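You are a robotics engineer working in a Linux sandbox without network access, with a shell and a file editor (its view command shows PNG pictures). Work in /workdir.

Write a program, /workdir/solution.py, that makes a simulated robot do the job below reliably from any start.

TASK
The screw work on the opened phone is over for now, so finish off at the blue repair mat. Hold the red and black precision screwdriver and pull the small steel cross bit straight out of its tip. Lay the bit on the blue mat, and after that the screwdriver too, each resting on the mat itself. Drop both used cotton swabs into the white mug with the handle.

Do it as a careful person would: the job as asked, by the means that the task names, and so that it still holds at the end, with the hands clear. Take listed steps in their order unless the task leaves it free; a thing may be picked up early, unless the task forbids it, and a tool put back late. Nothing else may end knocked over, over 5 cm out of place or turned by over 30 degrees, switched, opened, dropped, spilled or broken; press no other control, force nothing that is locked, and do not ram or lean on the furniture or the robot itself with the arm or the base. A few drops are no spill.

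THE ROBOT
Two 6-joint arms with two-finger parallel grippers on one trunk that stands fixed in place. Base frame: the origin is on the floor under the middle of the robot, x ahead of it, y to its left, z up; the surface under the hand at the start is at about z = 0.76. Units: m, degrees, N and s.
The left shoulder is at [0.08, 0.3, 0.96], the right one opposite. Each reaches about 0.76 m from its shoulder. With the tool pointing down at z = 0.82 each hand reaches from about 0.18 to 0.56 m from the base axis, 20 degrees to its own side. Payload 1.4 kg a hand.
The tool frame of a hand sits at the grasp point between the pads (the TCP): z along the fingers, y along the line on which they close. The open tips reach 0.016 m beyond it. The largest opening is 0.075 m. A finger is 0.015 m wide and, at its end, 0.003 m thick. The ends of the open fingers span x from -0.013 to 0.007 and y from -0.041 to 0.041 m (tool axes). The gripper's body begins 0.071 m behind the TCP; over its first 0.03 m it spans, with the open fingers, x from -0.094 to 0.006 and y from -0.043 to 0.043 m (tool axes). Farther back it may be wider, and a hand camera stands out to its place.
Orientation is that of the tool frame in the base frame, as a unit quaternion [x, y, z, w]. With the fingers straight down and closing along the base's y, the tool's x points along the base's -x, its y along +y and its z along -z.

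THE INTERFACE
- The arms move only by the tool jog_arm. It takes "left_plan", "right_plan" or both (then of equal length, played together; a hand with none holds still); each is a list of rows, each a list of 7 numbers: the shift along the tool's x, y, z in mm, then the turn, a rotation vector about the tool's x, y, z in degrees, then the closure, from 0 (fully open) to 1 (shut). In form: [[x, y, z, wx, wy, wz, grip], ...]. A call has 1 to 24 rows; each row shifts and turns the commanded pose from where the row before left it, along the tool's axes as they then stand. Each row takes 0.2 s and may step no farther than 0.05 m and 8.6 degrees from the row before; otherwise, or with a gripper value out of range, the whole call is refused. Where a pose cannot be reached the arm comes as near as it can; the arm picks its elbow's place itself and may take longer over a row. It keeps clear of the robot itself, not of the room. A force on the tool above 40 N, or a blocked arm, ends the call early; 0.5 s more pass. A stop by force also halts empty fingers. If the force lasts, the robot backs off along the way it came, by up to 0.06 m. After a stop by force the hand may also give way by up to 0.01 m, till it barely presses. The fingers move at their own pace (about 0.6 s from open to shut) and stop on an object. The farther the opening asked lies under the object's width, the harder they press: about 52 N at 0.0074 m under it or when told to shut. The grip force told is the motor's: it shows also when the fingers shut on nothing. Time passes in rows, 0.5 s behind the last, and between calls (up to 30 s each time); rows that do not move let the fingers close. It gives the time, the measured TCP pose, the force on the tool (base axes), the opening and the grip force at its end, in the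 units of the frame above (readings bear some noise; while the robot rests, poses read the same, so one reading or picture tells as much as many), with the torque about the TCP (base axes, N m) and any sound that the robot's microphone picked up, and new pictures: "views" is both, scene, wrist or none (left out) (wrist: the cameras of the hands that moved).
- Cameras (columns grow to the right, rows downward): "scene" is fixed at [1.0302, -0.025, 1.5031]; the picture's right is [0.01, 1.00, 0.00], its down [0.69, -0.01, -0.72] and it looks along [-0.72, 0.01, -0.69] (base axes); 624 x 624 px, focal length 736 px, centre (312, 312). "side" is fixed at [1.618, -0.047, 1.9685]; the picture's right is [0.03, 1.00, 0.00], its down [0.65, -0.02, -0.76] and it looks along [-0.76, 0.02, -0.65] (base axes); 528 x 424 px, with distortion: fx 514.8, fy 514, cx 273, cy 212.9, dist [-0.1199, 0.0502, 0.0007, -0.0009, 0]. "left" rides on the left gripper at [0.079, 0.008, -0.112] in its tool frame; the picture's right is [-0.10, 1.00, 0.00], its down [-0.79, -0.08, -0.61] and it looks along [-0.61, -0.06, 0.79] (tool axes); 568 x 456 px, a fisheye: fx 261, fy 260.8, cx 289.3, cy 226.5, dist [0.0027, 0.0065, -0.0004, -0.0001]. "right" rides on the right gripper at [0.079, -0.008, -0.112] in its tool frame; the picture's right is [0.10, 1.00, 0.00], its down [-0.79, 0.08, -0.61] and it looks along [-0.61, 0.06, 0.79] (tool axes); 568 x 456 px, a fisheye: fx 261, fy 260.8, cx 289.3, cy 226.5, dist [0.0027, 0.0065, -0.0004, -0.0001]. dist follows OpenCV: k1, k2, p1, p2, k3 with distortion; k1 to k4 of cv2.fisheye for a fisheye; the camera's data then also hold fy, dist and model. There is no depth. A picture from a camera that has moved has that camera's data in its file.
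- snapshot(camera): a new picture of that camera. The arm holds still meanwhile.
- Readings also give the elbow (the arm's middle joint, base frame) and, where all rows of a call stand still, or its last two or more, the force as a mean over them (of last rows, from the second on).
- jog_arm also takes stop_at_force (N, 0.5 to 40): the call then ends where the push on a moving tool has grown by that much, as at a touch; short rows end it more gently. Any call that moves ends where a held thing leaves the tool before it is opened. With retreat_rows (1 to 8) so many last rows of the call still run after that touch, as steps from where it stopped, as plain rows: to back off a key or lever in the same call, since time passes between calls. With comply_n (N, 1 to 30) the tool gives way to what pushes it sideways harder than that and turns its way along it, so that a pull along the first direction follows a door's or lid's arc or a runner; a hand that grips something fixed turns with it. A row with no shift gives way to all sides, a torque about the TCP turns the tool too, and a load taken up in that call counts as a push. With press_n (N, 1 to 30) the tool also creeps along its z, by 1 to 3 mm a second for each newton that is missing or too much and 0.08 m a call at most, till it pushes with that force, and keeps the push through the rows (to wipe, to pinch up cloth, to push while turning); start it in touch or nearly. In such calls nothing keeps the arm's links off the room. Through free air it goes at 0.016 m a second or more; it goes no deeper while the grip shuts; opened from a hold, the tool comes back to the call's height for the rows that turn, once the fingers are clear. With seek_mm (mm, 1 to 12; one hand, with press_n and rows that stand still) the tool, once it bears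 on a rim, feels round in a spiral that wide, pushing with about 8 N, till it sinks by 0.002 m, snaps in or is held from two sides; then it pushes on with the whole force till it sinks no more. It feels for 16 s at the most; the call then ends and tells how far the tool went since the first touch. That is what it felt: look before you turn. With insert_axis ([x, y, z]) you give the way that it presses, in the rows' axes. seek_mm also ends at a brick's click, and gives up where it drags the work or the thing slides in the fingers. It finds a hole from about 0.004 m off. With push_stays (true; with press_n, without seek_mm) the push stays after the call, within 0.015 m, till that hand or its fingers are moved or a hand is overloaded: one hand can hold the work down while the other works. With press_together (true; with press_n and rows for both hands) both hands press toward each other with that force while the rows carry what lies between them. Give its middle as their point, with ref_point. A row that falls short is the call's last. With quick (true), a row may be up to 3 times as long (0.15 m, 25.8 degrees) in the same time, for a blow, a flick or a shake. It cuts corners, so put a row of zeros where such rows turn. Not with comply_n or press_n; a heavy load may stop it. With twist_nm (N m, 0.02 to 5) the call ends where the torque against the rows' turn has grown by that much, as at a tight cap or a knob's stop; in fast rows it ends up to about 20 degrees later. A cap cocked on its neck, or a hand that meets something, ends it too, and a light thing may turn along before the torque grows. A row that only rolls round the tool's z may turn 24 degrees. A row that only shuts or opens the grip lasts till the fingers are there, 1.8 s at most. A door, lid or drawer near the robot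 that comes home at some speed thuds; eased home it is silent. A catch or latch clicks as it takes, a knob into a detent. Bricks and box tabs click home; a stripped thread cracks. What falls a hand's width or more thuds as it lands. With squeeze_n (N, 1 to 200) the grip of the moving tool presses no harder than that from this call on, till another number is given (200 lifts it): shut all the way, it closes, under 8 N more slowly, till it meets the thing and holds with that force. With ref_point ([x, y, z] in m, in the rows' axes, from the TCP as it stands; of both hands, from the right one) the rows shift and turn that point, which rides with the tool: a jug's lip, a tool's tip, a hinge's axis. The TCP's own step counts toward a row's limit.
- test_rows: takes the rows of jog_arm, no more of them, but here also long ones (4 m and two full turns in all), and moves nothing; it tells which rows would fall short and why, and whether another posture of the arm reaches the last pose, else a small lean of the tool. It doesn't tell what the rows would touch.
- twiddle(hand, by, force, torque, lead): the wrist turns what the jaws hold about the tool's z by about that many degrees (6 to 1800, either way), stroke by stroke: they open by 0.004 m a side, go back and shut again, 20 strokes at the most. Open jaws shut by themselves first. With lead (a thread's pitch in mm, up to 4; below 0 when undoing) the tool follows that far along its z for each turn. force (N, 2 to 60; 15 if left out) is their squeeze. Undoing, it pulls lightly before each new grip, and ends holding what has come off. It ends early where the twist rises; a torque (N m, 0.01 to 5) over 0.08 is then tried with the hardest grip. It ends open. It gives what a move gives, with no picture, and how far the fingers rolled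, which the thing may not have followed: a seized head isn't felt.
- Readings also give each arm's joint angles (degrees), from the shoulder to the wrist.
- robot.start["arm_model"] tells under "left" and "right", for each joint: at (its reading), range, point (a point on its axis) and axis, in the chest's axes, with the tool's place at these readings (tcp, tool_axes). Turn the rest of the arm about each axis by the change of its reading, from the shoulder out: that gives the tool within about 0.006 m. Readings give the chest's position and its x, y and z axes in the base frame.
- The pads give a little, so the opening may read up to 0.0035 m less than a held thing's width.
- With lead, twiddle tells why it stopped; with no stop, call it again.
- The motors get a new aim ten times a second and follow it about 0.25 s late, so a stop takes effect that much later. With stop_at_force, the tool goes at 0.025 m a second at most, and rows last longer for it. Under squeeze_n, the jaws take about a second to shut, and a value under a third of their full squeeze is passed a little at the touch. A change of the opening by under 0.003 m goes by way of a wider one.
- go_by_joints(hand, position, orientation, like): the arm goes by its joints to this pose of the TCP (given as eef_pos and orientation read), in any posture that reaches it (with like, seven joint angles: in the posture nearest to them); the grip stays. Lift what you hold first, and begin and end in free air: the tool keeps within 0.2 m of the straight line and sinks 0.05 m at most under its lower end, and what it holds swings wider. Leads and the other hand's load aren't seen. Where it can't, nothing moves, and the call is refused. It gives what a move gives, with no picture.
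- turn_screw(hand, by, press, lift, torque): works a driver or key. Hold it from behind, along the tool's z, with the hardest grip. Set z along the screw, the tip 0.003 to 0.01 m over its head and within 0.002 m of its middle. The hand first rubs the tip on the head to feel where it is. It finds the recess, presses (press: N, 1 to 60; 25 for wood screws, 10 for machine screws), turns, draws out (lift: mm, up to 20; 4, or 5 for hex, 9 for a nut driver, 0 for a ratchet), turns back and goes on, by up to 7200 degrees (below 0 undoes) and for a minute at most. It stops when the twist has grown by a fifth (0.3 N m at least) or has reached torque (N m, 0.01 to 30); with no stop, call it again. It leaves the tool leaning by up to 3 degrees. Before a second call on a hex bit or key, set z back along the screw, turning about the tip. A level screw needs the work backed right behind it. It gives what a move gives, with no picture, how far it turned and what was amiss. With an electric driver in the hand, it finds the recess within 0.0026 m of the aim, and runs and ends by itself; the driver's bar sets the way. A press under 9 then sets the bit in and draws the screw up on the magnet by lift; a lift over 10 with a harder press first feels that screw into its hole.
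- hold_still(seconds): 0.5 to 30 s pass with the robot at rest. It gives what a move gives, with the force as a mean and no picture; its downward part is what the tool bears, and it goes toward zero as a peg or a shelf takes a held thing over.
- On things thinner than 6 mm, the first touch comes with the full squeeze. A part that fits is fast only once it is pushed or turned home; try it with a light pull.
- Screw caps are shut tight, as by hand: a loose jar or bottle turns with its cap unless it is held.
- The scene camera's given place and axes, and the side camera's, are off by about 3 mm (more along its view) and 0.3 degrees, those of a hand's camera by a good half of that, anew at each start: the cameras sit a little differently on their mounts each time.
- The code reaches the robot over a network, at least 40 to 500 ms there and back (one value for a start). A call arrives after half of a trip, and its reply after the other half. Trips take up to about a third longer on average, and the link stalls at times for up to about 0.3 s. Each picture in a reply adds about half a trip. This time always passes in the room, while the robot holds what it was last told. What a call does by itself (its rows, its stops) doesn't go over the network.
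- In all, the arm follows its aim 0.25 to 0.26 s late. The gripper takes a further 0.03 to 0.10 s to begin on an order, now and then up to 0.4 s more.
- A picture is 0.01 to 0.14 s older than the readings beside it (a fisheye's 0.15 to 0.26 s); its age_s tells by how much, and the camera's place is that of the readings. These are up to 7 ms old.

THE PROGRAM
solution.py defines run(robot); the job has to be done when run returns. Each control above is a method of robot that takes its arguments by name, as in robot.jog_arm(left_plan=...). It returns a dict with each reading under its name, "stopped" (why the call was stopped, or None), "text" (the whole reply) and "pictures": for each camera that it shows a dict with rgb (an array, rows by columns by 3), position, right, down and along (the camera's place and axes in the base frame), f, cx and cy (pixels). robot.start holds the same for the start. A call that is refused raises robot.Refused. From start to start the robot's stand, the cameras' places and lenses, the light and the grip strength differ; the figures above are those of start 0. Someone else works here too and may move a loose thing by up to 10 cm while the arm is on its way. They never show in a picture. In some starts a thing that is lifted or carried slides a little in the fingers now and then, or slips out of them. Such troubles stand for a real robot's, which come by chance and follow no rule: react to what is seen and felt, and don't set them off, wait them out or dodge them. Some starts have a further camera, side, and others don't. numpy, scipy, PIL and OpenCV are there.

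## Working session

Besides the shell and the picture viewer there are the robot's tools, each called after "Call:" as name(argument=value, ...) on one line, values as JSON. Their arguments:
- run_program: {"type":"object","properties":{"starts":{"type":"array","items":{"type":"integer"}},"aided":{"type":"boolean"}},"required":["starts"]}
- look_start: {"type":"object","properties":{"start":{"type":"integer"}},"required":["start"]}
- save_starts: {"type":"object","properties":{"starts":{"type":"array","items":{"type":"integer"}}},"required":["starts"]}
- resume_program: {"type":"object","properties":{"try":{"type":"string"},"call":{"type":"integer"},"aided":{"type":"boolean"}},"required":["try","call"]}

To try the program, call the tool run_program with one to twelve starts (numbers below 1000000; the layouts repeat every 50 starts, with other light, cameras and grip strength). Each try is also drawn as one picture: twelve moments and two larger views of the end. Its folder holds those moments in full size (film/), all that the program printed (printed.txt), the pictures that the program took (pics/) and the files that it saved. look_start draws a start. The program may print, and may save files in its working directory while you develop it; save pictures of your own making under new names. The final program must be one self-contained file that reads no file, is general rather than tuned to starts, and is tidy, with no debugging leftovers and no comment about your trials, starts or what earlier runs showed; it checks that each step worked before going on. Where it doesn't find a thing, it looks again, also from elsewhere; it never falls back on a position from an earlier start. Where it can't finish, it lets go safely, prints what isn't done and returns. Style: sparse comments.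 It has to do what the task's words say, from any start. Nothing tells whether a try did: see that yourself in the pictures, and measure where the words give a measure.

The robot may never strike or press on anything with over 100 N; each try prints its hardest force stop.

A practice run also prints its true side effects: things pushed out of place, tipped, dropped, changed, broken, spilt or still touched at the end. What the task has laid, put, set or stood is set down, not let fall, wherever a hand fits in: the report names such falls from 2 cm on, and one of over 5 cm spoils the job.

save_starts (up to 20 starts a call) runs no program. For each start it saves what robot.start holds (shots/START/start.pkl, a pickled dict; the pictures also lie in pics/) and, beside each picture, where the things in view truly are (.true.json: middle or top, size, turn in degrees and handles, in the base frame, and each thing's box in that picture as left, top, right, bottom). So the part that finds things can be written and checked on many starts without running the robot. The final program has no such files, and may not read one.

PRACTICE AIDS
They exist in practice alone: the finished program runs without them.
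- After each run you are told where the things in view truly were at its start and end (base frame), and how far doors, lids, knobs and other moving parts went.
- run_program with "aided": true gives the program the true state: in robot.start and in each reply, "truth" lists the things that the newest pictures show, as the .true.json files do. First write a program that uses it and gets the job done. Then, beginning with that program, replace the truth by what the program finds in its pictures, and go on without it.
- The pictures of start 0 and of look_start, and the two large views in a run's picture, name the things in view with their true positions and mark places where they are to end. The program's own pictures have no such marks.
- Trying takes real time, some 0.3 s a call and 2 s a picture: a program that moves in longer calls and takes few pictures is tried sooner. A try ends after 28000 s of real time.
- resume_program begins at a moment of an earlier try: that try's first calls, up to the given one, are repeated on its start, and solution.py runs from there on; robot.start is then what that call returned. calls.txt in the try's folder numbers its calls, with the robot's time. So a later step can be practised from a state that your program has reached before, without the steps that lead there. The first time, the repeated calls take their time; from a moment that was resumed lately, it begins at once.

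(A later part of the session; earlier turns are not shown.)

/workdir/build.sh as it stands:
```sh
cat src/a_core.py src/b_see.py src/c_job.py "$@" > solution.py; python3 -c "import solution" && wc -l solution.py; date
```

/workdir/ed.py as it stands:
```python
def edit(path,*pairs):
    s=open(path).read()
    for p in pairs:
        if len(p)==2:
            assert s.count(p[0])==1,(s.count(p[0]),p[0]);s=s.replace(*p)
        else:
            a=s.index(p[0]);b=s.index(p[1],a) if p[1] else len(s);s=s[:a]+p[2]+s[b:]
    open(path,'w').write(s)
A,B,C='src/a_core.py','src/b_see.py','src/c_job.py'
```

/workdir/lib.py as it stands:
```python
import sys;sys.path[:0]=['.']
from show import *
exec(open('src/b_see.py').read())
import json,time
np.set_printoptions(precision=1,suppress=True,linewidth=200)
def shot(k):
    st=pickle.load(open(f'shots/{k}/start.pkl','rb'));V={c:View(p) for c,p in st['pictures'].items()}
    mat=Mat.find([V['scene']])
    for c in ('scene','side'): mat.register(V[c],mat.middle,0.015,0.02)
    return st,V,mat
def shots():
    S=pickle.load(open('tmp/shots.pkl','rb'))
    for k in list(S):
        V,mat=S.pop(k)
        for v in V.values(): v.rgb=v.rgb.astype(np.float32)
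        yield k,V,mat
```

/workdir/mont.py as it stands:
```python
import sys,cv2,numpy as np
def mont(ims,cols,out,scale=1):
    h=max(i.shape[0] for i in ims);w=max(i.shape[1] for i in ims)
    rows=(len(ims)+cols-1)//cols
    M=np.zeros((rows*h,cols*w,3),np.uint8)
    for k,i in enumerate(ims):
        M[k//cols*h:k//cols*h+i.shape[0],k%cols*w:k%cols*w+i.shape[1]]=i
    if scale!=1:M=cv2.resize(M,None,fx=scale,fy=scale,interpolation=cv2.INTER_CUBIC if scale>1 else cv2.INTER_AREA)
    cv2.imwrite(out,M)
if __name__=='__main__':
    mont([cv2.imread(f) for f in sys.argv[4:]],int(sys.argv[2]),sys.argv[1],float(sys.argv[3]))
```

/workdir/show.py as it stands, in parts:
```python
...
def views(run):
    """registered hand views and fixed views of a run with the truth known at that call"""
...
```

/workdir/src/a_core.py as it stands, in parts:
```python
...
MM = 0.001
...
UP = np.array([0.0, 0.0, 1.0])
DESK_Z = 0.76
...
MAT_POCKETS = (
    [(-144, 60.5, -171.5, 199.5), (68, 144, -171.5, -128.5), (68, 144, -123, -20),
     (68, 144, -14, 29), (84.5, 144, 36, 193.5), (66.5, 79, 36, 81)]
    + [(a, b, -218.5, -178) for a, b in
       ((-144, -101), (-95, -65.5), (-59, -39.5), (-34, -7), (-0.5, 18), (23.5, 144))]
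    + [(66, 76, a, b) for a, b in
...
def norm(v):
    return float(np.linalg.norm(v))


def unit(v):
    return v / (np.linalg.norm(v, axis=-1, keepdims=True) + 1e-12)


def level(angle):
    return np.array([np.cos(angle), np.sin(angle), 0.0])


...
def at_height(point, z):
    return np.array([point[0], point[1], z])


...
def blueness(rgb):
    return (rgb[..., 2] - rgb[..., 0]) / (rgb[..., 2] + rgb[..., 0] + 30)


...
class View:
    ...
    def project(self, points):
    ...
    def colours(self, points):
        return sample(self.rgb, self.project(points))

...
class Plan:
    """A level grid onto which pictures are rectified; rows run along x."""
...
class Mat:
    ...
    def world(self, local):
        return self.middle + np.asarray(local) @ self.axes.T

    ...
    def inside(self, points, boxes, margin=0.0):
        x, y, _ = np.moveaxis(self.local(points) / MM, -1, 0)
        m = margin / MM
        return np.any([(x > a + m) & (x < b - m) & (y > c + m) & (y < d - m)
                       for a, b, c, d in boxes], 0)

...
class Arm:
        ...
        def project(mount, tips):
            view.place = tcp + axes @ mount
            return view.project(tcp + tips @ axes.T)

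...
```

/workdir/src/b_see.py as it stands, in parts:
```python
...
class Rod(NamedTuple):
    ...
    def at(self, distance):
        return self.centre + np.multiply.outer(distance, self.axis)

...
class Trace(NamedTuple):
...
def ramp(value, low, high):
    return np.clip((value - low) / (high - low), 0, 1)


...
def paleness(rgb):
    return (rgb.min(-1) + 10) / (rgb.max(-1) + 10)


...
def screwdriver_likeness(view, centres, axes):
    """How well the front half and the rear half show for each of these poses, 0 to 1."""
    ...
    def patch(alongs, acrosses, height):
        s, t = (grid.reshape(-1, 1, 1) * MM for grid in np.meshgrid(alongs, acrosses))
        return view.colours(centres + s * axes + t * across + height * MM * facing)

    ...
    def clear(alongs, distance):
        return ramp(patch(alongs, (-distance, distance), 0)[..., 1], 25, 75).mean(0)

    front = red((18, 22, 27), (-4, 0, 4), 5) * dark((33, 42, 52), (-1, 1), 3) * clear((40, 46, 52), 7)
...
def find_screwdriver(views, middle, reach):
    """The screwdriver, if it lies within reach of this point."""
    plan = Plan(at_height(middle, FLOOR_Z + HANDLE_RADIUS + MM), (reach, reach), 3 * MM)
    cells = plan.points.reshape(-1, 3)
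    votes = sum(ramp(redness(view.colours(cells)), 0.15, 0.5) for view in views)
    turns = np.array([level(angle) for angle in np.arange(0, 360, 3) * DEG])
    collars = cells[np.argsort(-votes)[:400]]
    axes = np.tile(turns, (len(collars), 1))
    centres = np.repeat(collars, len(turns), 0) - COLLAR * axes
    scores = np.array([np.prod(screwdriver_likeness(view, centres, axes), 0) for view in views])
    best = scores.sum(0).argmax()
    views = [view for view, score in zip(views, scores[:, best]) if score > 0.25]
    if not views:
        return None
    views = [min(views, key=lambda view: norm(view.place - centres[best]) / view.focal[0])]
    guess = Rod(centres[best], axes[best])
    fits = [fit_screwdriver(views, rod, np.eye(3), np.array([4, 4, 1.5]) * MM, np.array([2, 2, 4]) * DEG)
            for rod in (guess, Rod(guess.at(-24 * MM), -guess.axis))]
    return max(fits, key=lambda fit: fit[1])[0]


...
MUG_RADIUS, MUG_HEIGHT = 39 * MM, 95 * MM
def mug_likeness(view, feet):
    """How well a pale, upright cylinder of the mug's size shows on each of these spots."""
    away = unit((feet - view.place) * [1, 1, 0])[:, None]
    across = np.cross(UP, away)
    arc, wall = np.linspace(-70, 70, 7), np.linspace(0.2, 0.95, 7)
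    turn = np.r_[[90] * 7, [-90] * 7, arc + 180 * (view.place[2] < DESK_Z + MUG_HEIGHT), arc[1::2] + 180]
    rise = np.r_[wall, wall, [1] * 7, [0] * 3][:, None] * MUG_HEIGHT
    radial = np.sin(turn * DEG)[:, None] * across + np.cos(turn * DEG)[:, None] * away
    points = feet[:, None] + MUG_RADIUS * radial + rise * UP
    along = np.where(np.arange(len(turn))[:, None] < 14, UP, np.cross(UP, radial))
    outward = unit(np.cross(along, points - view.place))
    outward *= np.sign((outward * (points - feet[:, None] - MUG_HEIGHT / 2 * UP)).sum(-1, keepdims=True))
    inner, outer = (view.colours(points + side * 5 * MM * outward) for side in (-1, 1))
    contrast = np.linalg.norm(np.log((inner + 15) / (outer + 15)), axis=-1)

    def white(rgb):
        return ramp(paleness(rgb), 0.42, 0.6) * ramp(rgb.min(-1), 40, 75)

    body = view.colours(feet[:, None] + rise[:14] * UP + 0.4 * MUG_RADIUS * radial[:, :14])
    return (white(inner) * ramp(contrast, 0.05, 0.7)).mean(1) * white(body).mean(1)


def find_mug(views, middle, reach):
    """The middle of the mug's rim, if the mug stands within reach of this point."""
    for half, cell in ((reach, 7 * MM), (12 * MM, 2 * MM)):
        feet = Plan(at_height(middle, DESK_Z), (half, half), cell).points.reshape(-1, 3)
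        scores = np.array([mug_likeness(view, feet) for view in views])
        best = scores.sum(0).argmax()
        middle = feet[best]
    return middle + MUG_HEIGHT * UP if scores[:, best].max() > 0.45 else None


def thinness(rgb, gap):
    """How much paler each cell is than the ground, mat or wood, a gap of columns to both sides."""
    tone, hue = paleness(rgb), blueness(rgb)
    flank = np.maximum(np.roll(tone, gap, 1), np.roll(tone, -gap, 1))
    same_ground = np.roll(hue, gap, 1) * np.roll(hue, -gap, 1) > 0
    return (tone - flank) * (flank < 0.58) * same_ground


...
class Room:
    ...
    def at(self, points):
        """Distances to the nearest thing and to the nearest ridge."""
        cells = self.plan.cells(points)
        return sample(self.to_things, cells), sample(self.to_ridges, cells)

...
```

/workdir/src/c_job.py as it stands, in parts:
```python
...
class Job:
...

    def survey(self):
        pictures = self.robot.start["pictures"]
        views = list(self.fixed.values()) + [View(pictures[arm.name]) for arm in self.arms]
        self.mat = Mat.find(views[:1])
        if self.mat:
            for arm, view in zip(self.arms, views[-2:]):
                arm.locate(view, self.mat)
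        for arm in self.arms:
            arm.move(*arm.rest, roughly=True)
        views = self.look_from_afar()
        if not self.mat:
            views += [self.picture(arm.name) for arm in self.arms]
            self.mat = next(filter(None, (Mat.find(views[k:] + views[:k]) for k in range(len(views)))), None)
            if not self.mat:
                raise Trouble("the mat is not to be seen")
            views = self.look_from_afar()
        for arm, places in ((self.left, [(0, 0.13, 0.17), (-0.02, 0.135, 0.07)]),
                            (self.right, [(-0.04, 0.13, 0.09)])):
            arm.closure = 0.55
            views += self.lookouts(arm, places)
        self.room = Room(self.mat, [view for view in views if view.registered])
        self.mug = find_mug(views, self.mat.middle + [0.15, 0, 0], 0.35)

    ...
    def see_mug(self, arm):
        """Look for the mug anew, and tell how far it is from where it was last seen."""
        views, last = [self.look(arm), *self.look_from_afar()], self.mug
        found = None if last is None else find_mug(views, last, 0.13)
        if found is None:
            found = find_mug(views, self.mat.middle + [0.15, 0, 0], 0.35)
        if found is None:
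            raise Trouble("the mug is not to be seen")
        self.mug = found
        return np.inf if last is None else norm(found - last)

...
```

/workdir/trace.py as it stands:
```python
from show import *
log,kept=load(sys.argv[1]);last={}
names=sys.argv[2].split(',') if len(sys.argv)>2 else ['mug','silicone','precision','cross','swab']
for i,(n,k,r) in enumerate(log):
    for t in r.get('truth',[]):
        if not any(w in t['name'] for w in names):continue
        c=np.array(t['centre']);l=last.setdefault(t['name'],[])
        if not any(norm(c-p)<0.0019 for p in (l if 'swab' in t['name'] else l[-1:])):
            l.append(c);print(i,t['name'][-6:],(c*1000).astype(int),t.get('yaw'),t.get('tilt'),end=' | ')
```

View /workdir/tmp/a.png

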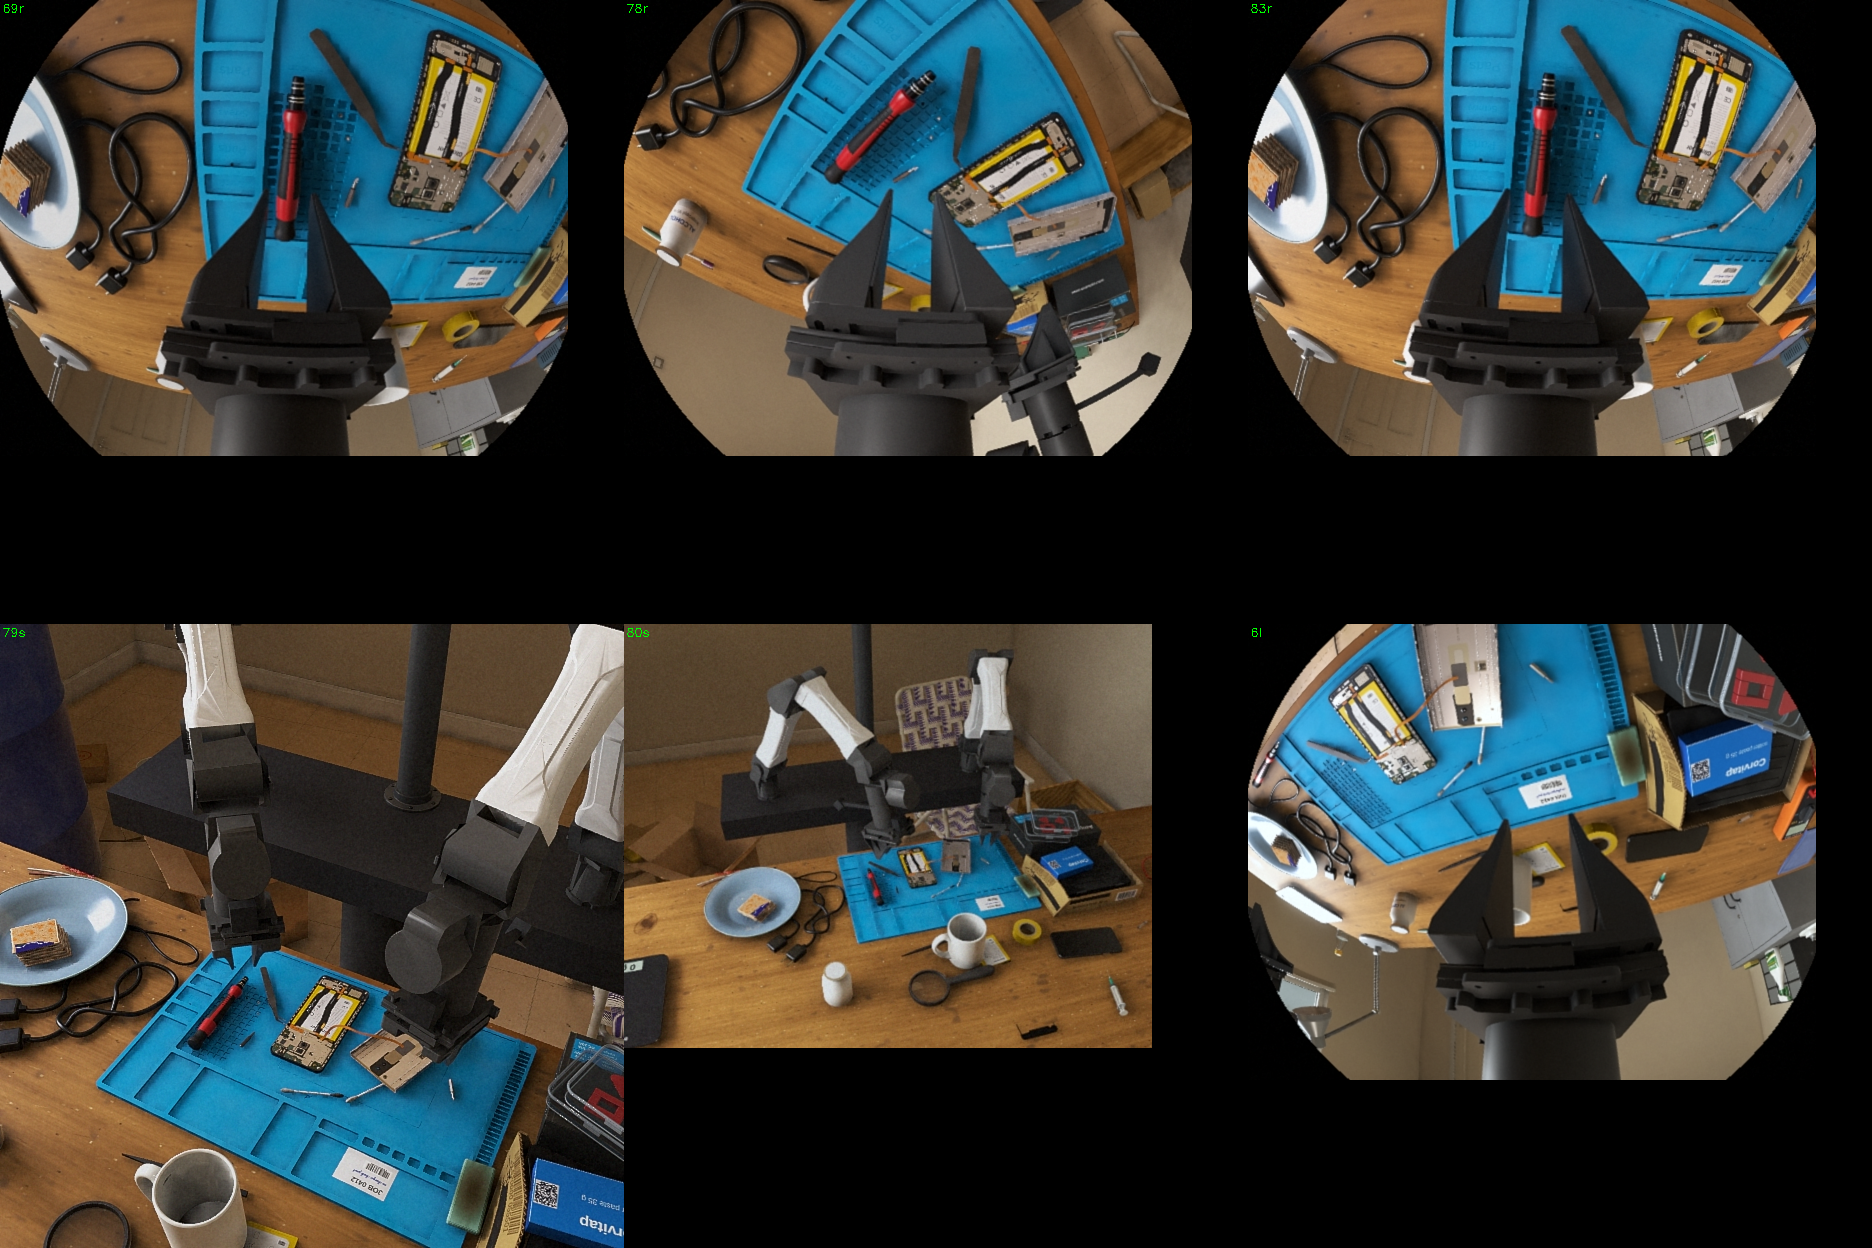

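```bash
cd /workdir && cat > tmp/u1.py <<'E'
from lib import *
mat,off,V=views('9:4')
for i,cam,v,tr in V:
    if i in (69,78,79,80,83):
        c=mat.middle*[1,1,0]+[-.0257,-.0524-.1,.76+.0116];ax=level(np.pi)
        best=None
        cs=np.array([c+[dx*MM,dy*MM,0] for dx in range(-5,6) for dy in range(-3,4)]);A=np.tile(ax,(len(cs),1))
        f,r=screwdriver_likeness(v,cs,A);k=(f*r).argmax()
        print(i,cam,f[k],r[k],(cs[k]-c)/MM)
        c=cs[k]
        across=unit(np.cross(ax,v.place-c));facing=np.cross(across,ax)
        for nm,al,ac,h in (('dark',(33,42,52),(-1,1),3),('clear',(40,46,52),(-7,7),0),('dark',(-69,-62),(-5,5),5),('clear',(-45,-10,22),(-13,13),0),('red',(18,22,27),(-4,0,4),5),('red',(-51,-45,-39),(-5,0,5),6)):
            if i in(69,83):print('  ',nm,[tuple(v.colours(c+s*MM*ax+t*MM*across+h*MM*facing).astype(int).tolist()) for s in al for t in ac])
vs=[v for i,cam,v,tr in V if i in (3,4,6,8,11)]
print([k for k in V[0][3] if 'mug' in k])
m=np.array(V[0][3][[k for k in V[0][3] if 'mug' in k][0]][0]['centre'])+off
feet=Plan(at_height(m,DESK_Z),(.012,.012),.002).points.reshape(-1,3)
for v in vs: print(mug_likeness(v,feet).max())
E
python3 tmp/u1.py 2>&1 || PYTHONPATH=. python3 tmp/u1.py; grep -E "MUG|SHUT|FAIL|TRACK_THIN|FIND_SWAB|TAKE" runs/009_start4/dbg.txt | tail -32 | cut -c1-150
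```

```text
69 right 0.41397235 0.48903438 [4. 2. 0.]
   dark [(85, 10, 13), (65, 9, 10), (44, 38, 29), (38, 34, 26), (31, 27, 22), (25, 32, 35)]
   clear [(67, 83, 94), (3, 28, 40), (25, 69, 94), (4, 40, 56), (28, 86, 117), (7, 52, 72)]
   dark [(65, 64, 67), (13, 10, 9), (59, 58, 60), (12, 9, 8)]
   clear [(7, 67, 97), (1, 31, 44), (13, 74, 106), (5, 32, 43), (8, 59, 85), (10, 45, 60)]
   red [(88, 57, 60), (103, 20, 21), (9, 18, 22), (183, 48, 53), (116, 19, 20), (49, 30, 33), (175, 44, 49), (117, 22, 23), (66, 26, 26)]
   red [(152, 50, 56), (148, 33, 35), (42, 15, 14), (198, 49, 56), (153, 30, 31), (72, 20, 20), (199, 58, 64), (150, 31, 32), (76, 19, 20)]
78 right 0.7648151 0.771798 [-2.  1.  0.]
79 scene 0.8126964 0.4821661 [ 0. -1.  0.]
80 side 0.58541614 0.6627776 [0. 1. 0.]
83 right 0.49389383 0.49988005 [4. 2. 0.]
   dark [(93, 11, 14), (68, 7, 10), (46, 39, 32), (41, 37, 33), (31, 27, 22), (27, 37, 41)]
   clear [(85, 104, 117), (5, 41, 58), (32, 86, 117), (7, 52, 72), (32, 96, 130), (9, 59, 80)]
   dark [(76, 75, 77), (20, 17, 16), (67, 66, 69), (16, 14, 11)]
   clear [(9, 60, 87), (5, 41, 56), (9, 67, 97), (3, 30, 42), (14, 91, 130), (9, 47, 64)]
   red [(96, 64, 67), (120, 24, 24), (12, 20, 22), (204, 50, 56), (125, 21, 23), (55, 35, 39), (203, 50, 56), (131, 24, 25), (76, 26, 28)]
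   red [(174, 58, 65), (167, 41, 42), (53, 21, 20), (224, 58, 65), (170, 34, 36), (82, 22, 23), (224, 64, 71), (168, 35, 37), (86, 22, 24)]
['mug']
0.3404066
0.5519675
0.15377478
0.0026795783
0.021579541
[43] SHUT left 0.0032 34.6
[69] FAIL lay_screwdriver the screwdriver is not where it was laid
[83] FAIL take it is no longer where it was seen
[97] FAIL take it is no longer where it was seen
[111] FAIL take it is no longer where it was seen
[125] FAIL take it is no longer where it was seen
[139] FAIL take it is no longer where it was seen
[146] FIND_SWAB Rod((41.4 7.3 5.0) h111 s0 L75)
[149] TRACK_THIN Rod((41.1 7.7 5.0) h111 s0 L75)
[151] TRACK_THIN Rod((41.1 7.7 5.0) h111 s0 L75)
[154] SHUT left 0 43.3
[154] FAIL take the fingers shut on nothing
[161] FIND_SWAB Rod((28.3 2.3 5.0) h109 s0 L74)
[164] TRACK_THIN Rod((27.9 3.2 5.0) h109 s0 L74)
[166] TRACK_THIN Rod((28.0 3.2 5.0) h109 s0 L74)
[169] SHUT left 0.0012 16.6
[169] TAKE Rod((28.0 3.2 5.0) h109 s0 L74) held Rod((2.8 0.0 15.5) h-0 s-10 L74)
[171] TAKE_SWAB left
[176] MUG (239.0 -5.0 95.0) inf
[180] MUG (240.0 -7.0 95.0) 0.002236
[184] MUG (243.0 -2.0 95.0) 0.005831
[188] MUG (239.0 -6.0 95.0) 0.005657
[195] FIND_SWAB Rod((14.6 62.5 5.0) h146 s0 L51)
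[198] TRACK_THIN Rod((14.1 62.6 5.0) h147 s0 L51)
[200] TRACK_THIN Rod((14.5 62.3 5.0) h146 s0 L51)
[203] SHUT left 0.001 36.2
[203] TAKE Rod((14.5 62.3 5.0) h146 s0 L51) held Rod((4.5 -0.0 16.0) h0 s-10 L51)
[206] TAKE_SWAB left
[210] MUG (240.0 -7.0 95.0) 0.001414
[214] MUG (243.0 -2.0 95.0) 0.005831
[218] MUG (239.0 -6.0 95.0) 0.005657
[227] FIND_SWAB None
```

```bash
cd /workdir && awk -F'[][]' '$2>=143 && $2<=172' runs/009_start4/dbg.txt | cut -c1-150; python3 trace.py 9:4; echo; python3 trace.py 9:1; python3 show.py 9:4 149,151,164,166 4 3 210,130,370,290
```

```text
[143] move right (-50.0 -210.0 186.0) err (0.1 -1.5 -1.3) F1 q [ 31  10 100  50  91   1] t 252.1
[144] move left (-20.9 134.7 136.0) err (-0.8 -0.4 -0.3) F4 q [ 13  17 104  46  88  -1] t 254.3
[145] move left (20.0 110.0 136.0) err (1.2 -0.9 1.0) F1 q [15 27 90 50 87 -1] t 256.7
[146] look left ok jump (-0.7 -0.1 0.1) 0.1 mount (0.6 -0.4 -0.3) 5
[146] FIND_SWAB Rod((41.4 7.3 5.0) h111 s0 L75)
[147] move left (41.1 8.0 137.1) err (0.8 -0.2 -0.1) F3 q [ 28  46  58  71  81 -39] t 262.5
[148] move left (41.1 8.0 72.4) err (-0.6 0.1 1.3) F10 q [ 28  48  69  58  81 -39] t 265.1
[149] look left ok jump (-0.3 -0.4 0.6) 0.6 mount (0.6 -0.5 -0.3) 6
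[149] TRACK_THIN Rod((41.1 7.7 5.0) h111 s0 L75)
[150] move left (40.8 8.5 39.4) err (0.8 -0.8 0.1) F2 q [ 28  51  72  51  81 -40] t 268.1
[151] look left ok jump (0.2 1.2 -0.0) 0.2 mount (0.6 -0.5 -0.3) 6
[151] TRACK_THIN Rod((41.1 7.7 5.0) h111 s0 L75)
[152] move left (40.8 8.5 24.4) err (-0.4 0.2 2.2) F4 q [ 28  52  74  49  81 -40] t 271.3
[152] settle left (0.0 0.3 2.2) -> (0.0 0.3 2.2) 0
[153] move left (40.8 8.5 17.4) err (-0.7 0.2 3.3) F2 q [ 28  52  75  47  81 -40] t 273.7
[154] SHUT left 0 43.3
[154] FAIL take the fingers shut on nothing
[156] move left (40.7 12.2 60.4) err (-1.4 1.9 -1.6) F9 q [ 28  48  73  53  81 -40] t 279.9
[158] move right (-50.0 -210.0 186.0) err (1.3 -1.4 -0.1) F7 q [31 10 99 50 91  1] t 283.2
[159] move left (39.7 14.3 136.0) err (0.5 0.3 -2.0) F1 q [ 28  45  61  69  81 -40] t 285.6
[160] move left (20.0 110.0 136.0) err (0.0 0.2 0.0) F5 q [15 27 90 50 87 -1] t 289.2
[161] look left ok jump (0.3 0.4 0.7) 0.3 mount (0.6 -0.5 -0.3) 6
[161] FIND_SWAB Rod((28.3 2.3 5.0) h109 s0 L74)
[162] move left (28.1 3.1 136.7) err (-0.3 -1.6 3.1) F8 q [ 30  43  63  69  81 -40] t 295.1
[163] move left (28.1 3.1 72.4) err (1.3 -1.0 1.8) F1 q [ 29  46  73  56  81 -41] t 297.7
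[164] look left ok jump (-0.2 0.0 -0.1) 0.4 mount (0.6 -0.5 -0.3) 6
[164] TRACK_THIN Rod((27.9 3.2 5.0) h109 s0 L74)
[165] move left (27.7 4.0 39.4) err (-1.3 0.6 0.6) F6 q [ 29  48  77  49  81 -41] t 300.7
[166] look left ok jump (-0.0 0.2 0.2) 0.1 mount (0.6 -0.5 -0.3) 6
[166] TRACK_THIN Rod((28.0 3.2 5.0) h109 s0 L74)
[167] move left (27.7 4.0 24.4) err (-1.2 0.7 -0.2) F1 q [ 29  50  78  47  81 -41] t 303.9
[167] settle left (-1.1 0.9 0.0) -> (-1.1 0.9 0.0) 0
[168] move left (27.7 4.0 17.4) err (0.7 -1.0 3.4) F4 q [ 29  50  79  45  81 -41] t 306
[169] SHUT left 0.0012 16.6
[169] TAKE Rod((28.0 3.2 5.0) h109 s0 L74) held Rod((2.8 0.0 15.5) h-0 s-10 L74)
[170] move left (27.8 3.2 24.7) err (-1.9 1.0 -1.6) F2 q [ 29  50  79  46  81 -41] t 310
[171] move left (27.8 3.2 50.7) err (-1.1 0.6 0.7) F2 q [ 29  47  76  52  81 -41] t 312.4
[171] TAKE_SWAB left
[172] move left (26.7 3.8 196.0) err (-1.6 2.0 -3.1) F5 q [ 29  44  49  82  81 -41] t 315.2
0 driver [ 277 -166  772] 10.0 87 | 0 ir mat [418  78 763] -90.0 0 | 0 n swab [459  87 765] -69.0 30 | 0 mug [658  54 808] -90.0 4 | 0 n swab [420 149 765] 147.0 29 | 10 ss bit [ 274 -108  775] 10.0 87 | 26 driver [ 275 -166  781] 9.0 87 | 26 ss bit [ 273 -108  784] 9.0 87 | 27 driver [ 293 -131  796] 9.0 87 | 27 ss bit [290 -73 799] 9.0 87 | 28 driver [510 -48 796] 75.0 90 | 28 ss bit [454 -33 796] 75.0 90 | 44 driver [503 -46 795] 75.0 90 | 44 ss bit [423 -25 791] 73.0 88 | 45 driver [ 501 -116  788] 76.0 90 | 46 ss bit [427 -20 790] 81.0 88 | 48 ss bit [425 -21 775] 81.0 87 | 49 ss bit [425 -20 770] 81.0 87 | 50 ss bit [424 -21 765] 84.0 90 | 61 driver [391 -76 791] 87.0 91 | 63 driver [390 -76 777] 87.0 92 | 64 driver [393 -74 771] 86.0 92 | 154 n swab [450  83 765] -70.0 30 | 155 n swab [447  82 765] -70.0 21 | 170 n swab [444  84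 767] -71.0 5 | 171 n swab [445  83 796] -71.0 5 | 172 n swab [442  84 937] -71.0 5 | 173 n swab [506 124 946] -21.0 35 | 177 n swab [545 116 927] -21.0 35 | 181 n swab [663  67 931] -20.0 70 | 185 n swab [667  75 882] -21.0 70 | 189 n swab [674  71 801] -23.0 58 | 204 n swab [422 150 769] 147.0 58 | 205 n swab [451 132 774] 146.0 58 | 206 n swab [451 130 795] 146.0 58 | 207 n swab [534 120 921] 159.0 65 | 211 n swab [658  70 922] 159.0 80 | 215 n swab [662  76 867] 160.0 80 | 219 n swab [670  74 800] 171.0 86 | 
0 driver [ 327 -166  772] 10.0 87 | 0 ir mat [468  78 763] -90.0 0 | 0 n swab [509  87 765] -69.0 30 | 0 mug [708  54 808] -90.0 4 | 0 n swab [470 149 765] 147.0 29 | 15 ss bit [ 324 -108  775] 10.0 87 | 24 driver [ 326 -166  781] 9.0 87 | 24 ss bit [ 324 -108  783] 9.0 87 | 25 driver [ 344 -133  796] 9.0 87 | 25 ss bit [342 -75 799] 9.0 87 | 26 driver [555 -42 797] 77.0 89 | 26 ss bit [498 -28 798] 77.0 89 | 40 driver [552 -40 796] 77.0 89 | 40 ss bit [470 -22 795] 76.0 87 | 41 driver [ 552 -112  792] 77.0 89 | 42 ss bit [469 -20 788] 83.0 88 | 44 ss bit [471 -22 775] 83.0 89 | 45 ss bit [470 -21 771] 83.0 88 | 46 ss bit [470 -20 765] 83.0 90 | 57 driver [442 -78 793] 93.0 89 | 59 driver [443 -75 779] 93.0 89 | 60 driver [446 -75 772] 91.0 90 | 79 n swab [508  88 767] -69.0 63 | 80 n swab [509  88 792] -69.0 63 | 81 n swab [590 108 932] -19.0 68 | 85 n swab [712  70 937] -19.0 81 | 89 n swab [712  68 886] -18.0 81 | 93 n swab [720  66 800] -18.0 75 | 107 n swab [471 147 767] 146.0 8 | 109 n swab [442 167 772] 146.0 5 | 110 n swab [443 167 796] 147.0 2 | 111 n swab [526 157 767] 171.0 30 | 128 n swab [527 160 768] 171.0 160 | 129 n swab [523 162 769] 171.0 161 | 130 n swab [504 165 768] 171.0 161 | 131 n swab [507 164 796] 171.0 162 | 132 n swab [592 111 931] 162.0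 139 | 136 n swab [715  75 940] 162.0 111 | 140 n swab [713  72 882] 162.0 112 | 144 n swab [720  70 800] 163.0 125 | 
```

View /workdir/tmp/a.png

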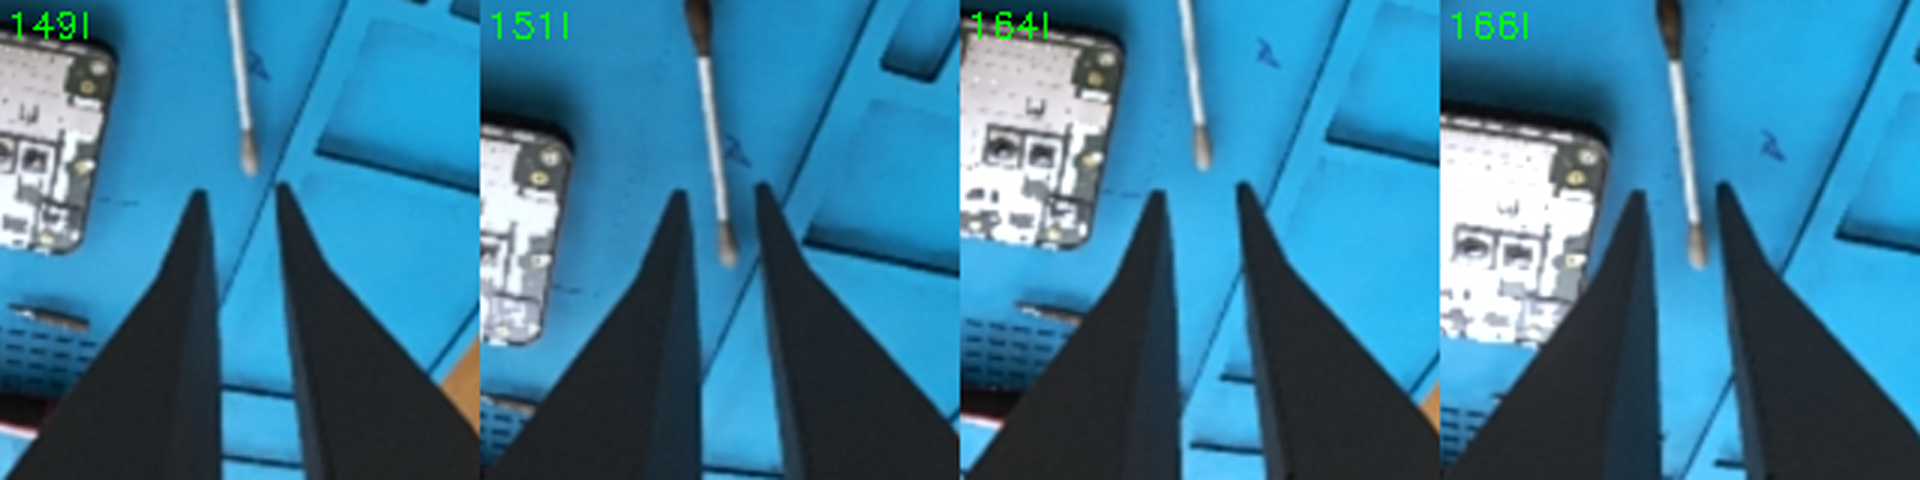

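```bash
cd /workdir && cat > tmp/u2.py <<'E'
import sys;sys.path[:0]=['.']
from lib import *
np.set_printoptions(precision=2)
rows=[]
for k,V,mat in shots():
    foot=at_height(mat.world([.240,-.003,0]),DESK_Z)
    line=[]
    for c in ('scene','side'):
        v=V[c]
        rgb=v.colours(Plan(at_height(mat.middle+[.2,0,0],DESK_Z),(.2,.35),.01).points).reshape(-1,3)
        wood=np.median(rgb[(blueness(rgb)<-.15)],0)
        toward=unit((v.place-foot)*[1,1,0]);ac=np.cross(UP,toward)
        pts=np.array([foot+h*UP*MUG_HEIGHT+MUG_RADIUS*(np.cos(a)*toward+np.sin(a)*ac) for h in (.2,.5,.8) for a in (-.9,0,.9)])
        p=paleness(v.colours(pts))
        feet=Plan(at_height(mat.middle+[.15,0,0],DESK_Z),(.35,.35),.007).points.reshape(-1,3)
        s=mug_likeness(v,feet);d=np.linalg.norm(feet-foot,axis=1)
        line+=[paleness(wood),p.min(),np.median(p),s[d<.02].max(),s[d>.05].max()]
    rows.append(line)
rows=np.array(rows);print(rows[np.argsort(rows[:,3])][:10]);print(rows[np.argsort(rows[:,8])][:6]);print(rows.min(0),np.median(rows,0),rows.max(0),sep='\n')
E
python3 tmp/u2.py
```

```text
[[0.42 0.63 0.73 0.46 0.46 0.38 0.64 0.95 0.71 0.59]
 [0.35 0.51 0.59 0.62 0.57 0.34 0.66 0.73 0.85 0.41]
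 [0.41 0.61 0.67 0.71 0.45 0.36 0.74 0.87 0.93 0.54]
 [0.42 0.56 0.75 0.71 0.46 0.39 0.69 0.94 0.81 0.64]
 [0.35 0.55 0.81 0.72 0.78 0.37 0.56 0.63 0.84 0.41]
 [0.39 0.56 0.61 0.72 0.56 0.37 0.77 0.87 0.82 0.51]
 [0.42 0.66 0.66 0.72 0.46 0.37 0.7  0.88 0.83 0.47]
 [0.35 0.74 0.84 0.73 0.44 0.41 0.52 0.56 0.24 0.6 ]
 [0.39 0.54 0.6  0.74 0.54 0.36 0.59 0.82 0.69 0.78]
 [0.35 0.53 0.84 0.75 0.72 0.4  0.64 0.67 0.57 0.72]]
[[0.35 0.74 0.84 0.73 0.44 0.41 0.52 0.56 0.24 0.6 ]
 [0.37 0.57 0.89 0.8  0.7  0.44 0.53 0.6  0.35 0.52]
 [0.38 0.59 0.95 0.78 0.63 0.47 0.55 0.61 0.38 0.46]
 [0.37 0.54 0.88 0.82 0.69 0.43 0.55 0.63 0.41 0.49]
 [0.39 0.62 0.73 0.83 0.53 0.52 0.61 0.73 0.49 0.53]
 [0.35 0.53 0.84 0.75 0.72 0.4  0.64 0.67 0.57 0.72]]
[0.33 0.51 0.59 0.46 0.39 0.34 0.51 0.56 0.24 0.39]
[0.37 0.61 0.81 0.8  0.57 0.38 0.6  0.7  0.75 0.53]
[0.45 0.86 0.97 0.98 0.84 0.52 0.77 0.95 0.94 0.86]
```

```bash
cd /workdir && cat > tmp/u3.py <<'E'
import sys;sys.path[:0]=['.']
from lib import *
ims=[]
def draw(im,v,foot,col):
    a=np.linspace(0,2*np.pi,40)
    for h in (0,MUG_HEIGHT):
        p=v.project(foot+h*UP+MUG_RADIUS*np.c_[np.cos(a),np.sin(a),0*a]);cv2.polylines(im,[np.int32(p)],0,col,1)
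for k,V,mat in shots():
    if k not in (0,1,2,3,6,14):continue
    foot=at_height(mat.world([.240,-.003,0]),DESK_Z)
    for c in ('scene','side')[k in (0,14):][:1]:
        v=V[c]
        feet=Plan(at_height(mat.middle+[.15,0,0],DESK_Z),(.35,.35),.007).points.reshape(-1,3)
        s=mug_likeness(v,feet);d=np.linalg.norm(feet-foot,axis=1)
        im=np.uint8(v.rgb[...,::-1]).copy()
        draw(im,v,feet[(s*(d<.02)).argmax()],(0,255,0))
        s2=s*(d>.05)
        for j in range(3):
            f=feet[s2.argmax()];draw(im,v,f,(0,0,255));cv2.putText(im,'%.2f'%s2.max(),tuple(np.int32(v.project(f)).tolist()),0,.5,(0,255,255));s2=s2*(np.linalg.norm(feet-f,axis=1)>.08)
        ims.append(im)
mont(ims,3,'tmp/a.png',.9)
E
python3 tmp/u3.py
```

```text
(no output)
```

View /workdir/tmp/a.png

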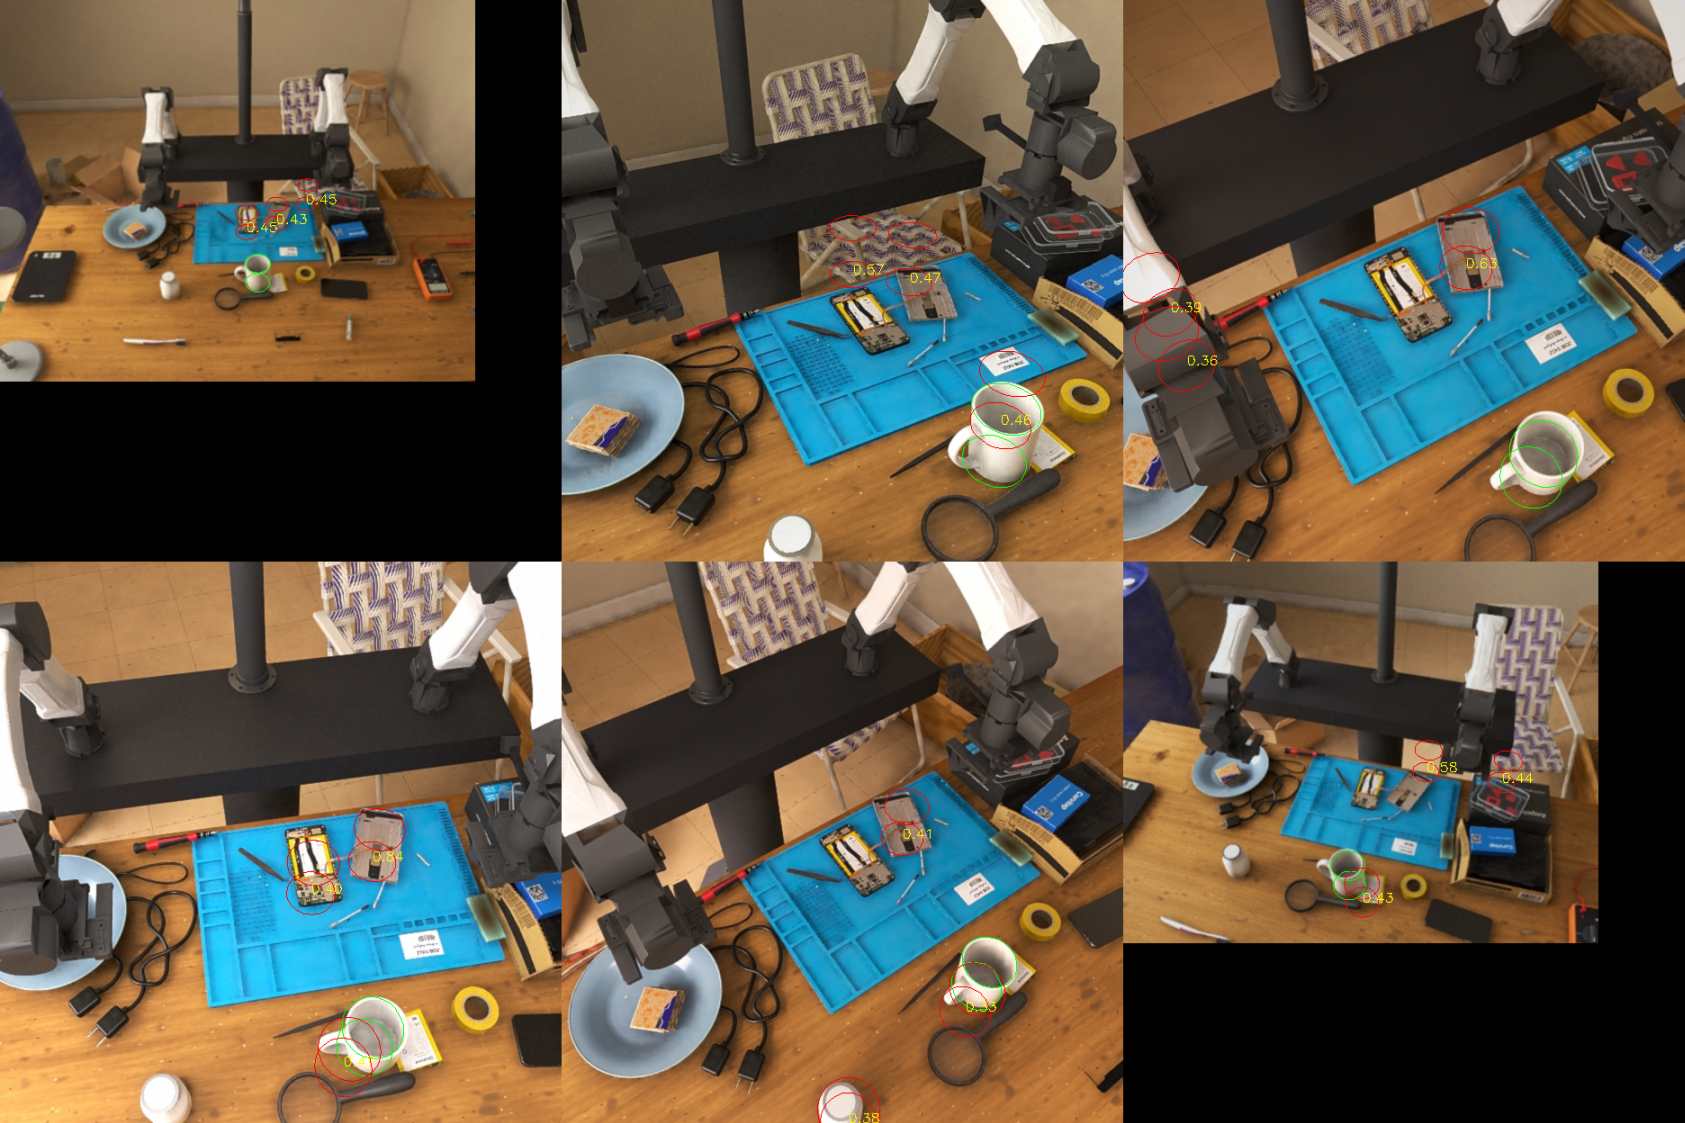

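```bash
cd /workdir && cat > tmp/e.py <<'E'
import sys;sys.path[:0]=['.']
from ed import *
edit(B,('''        return ramp(patch(alongs, (-distance, distance), 0)[..., 1], 25, 75).mean(0)
''','''        rgb = patch(alongs, (-distance, distance), 0)
        return np.maximum(ramp(rgb[..., 1], 25, 75), ramp(blueness(rgb), 0.2, 0.45)).mean(0)
'''),
('if score > 0.25]','if score > 0.2]'),
('''    def white(rgb):
        return ramp(paleness(rgb), 0.42, 0.6) * ramp(rgb.min(-1), 40, 75)
''','''    def white(rgb, weight=1.0):
        in_picture = np.where(rgb.any(-1), 1, 0.3)
        return (weight * ramp(paleness(rgb), 0.42, 0.58) * ramp(rgb.min(-1), 35, 70)).sum(1) / in_picture.sum(1)
'''),
('(white(inner) * ramp(contrast, 0.05, 0.7)).mean(1) * white(body).mean(1)','white(inner, ramp(contrast, 0.05, 0.7)) * white(body)'),
('def find_mug','def thinness','''def find_mug(views, mat, middle, reach):
    """The middle of the mug's rim, if it stands within reach of this point, off the work field."""
    for half, cell in ((reach, 7 * MM), (12 * MM, 2 * MM)):
        feet = Plan(at_height(middle, DESK_Z), (half, half), cell).points.reshape(-1, 3)
        feet = feet[~mat.inside(feet, MAT_POCKETS[:1])]
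        scores = np.array([mug_likeness(view, feet) for view in views])
        best = (scores ** 1.5).sum(0).argmax()
        middle = feet[best]
    return middle + MUG_HEIGHT * UP if scores[:, best].max() > 0.45 else None


'''))
edit(C,('self.mug = find_mug(views, self.mat.middle + [0.15, 0, 0], 0.35)','self.mug = self.search_for_mug(views)'),
('find_mug(views, last, 0.13)','find_mug(views, self.mat, last, 0.13)'),
('found = find_mug(views, self.mat.middle + [0.15, 0, 0], 0.35)','found = self.search_for_mug(views)'),
('    def survey(self):','''    def search_for_mug(self, views):
        return find_mug(views, self.mat, self.mat.middle + [0.25, 0, 0], 0.3)

    def survey(self):'''))
E
python3 tmp/e.py; cat > tmp/u4.py <<'E'
import sys;sys.path[:0]=['.']
from lib import *
e=[]
for k,V,mat in shots():
    foot=at_height(mat.world([.240,-.003,0]),DESK_Z+MUG_HEIGHT)
    r=[]
    for cs in (['scene'],['scene','side']):
        m=find_mug([V[c] for c in cs],mat,mat.middle+[.25,0,0],.3);r.append(-1 if m is None else round(norm(m-foot)/MM))
    e.append(r)
print(np.array(e).T)
for run in sys.argv[1:]:
    mat,off,V=views(run);out=[]
    for i,cam,v,tr in V:
        t=[t for n,t in tr.items() if 'precision' in n]
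        if cam!='right' or not t or t[0][0]['centre'][2]>.774: continue
        c=np.array(t[0][0]['centre'])+off
        if norm(v.place-c)>.3:continue
        s=find_screwdriver([v],c,.12)
        out.append(f'{i}:'+('None' if s is None else '%.0f'%(norm((s.at(-1.5*MM)-c)[:2])/MM)))
    print(run,' '.join(out))
E
python3 tmp/u4.py 9:4 9:1 8:0 8:3 8:11
```

```text
[[ 5  3  6 10 21  8  6  7  6  9  1 10 10  7  7  1  6 10  9  7  9  5  9 11  6  9  7  6 12 10 16 33  1  9 10  9 10  9  6  4]
 [ 5  3  5  8  3  7  3  7  6  9  7  6  7  7  6  1  4 10  9  3  9  5  9  5  7  5  5  6  6  2  1  9  1  9  3  1  5  6  6  7]]
9:4 0:2 11:None 12:None 18:2 20:1 69:1 73:1 78:1 83:1 87:1 92:1 97:1 101:1 106:1 111:1 115:1 120:1 125:1 129:1 134:1 139:1
9:1 0:4 11:None 12:None 18:4 20:4 65:3
8:0 0:2 11:None 12:None 17:1 19:1
8:3 0:None 11:None 12:None 18:1 20:1
8:11 0:2 11:None 12:None 18:1 20:1 30:1 34:1 36:1
```

```bash
cd /workdir && sh build.sh dev/logwrap.py
```

```text
1373 solution.py
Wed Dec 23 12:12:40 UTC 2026
```

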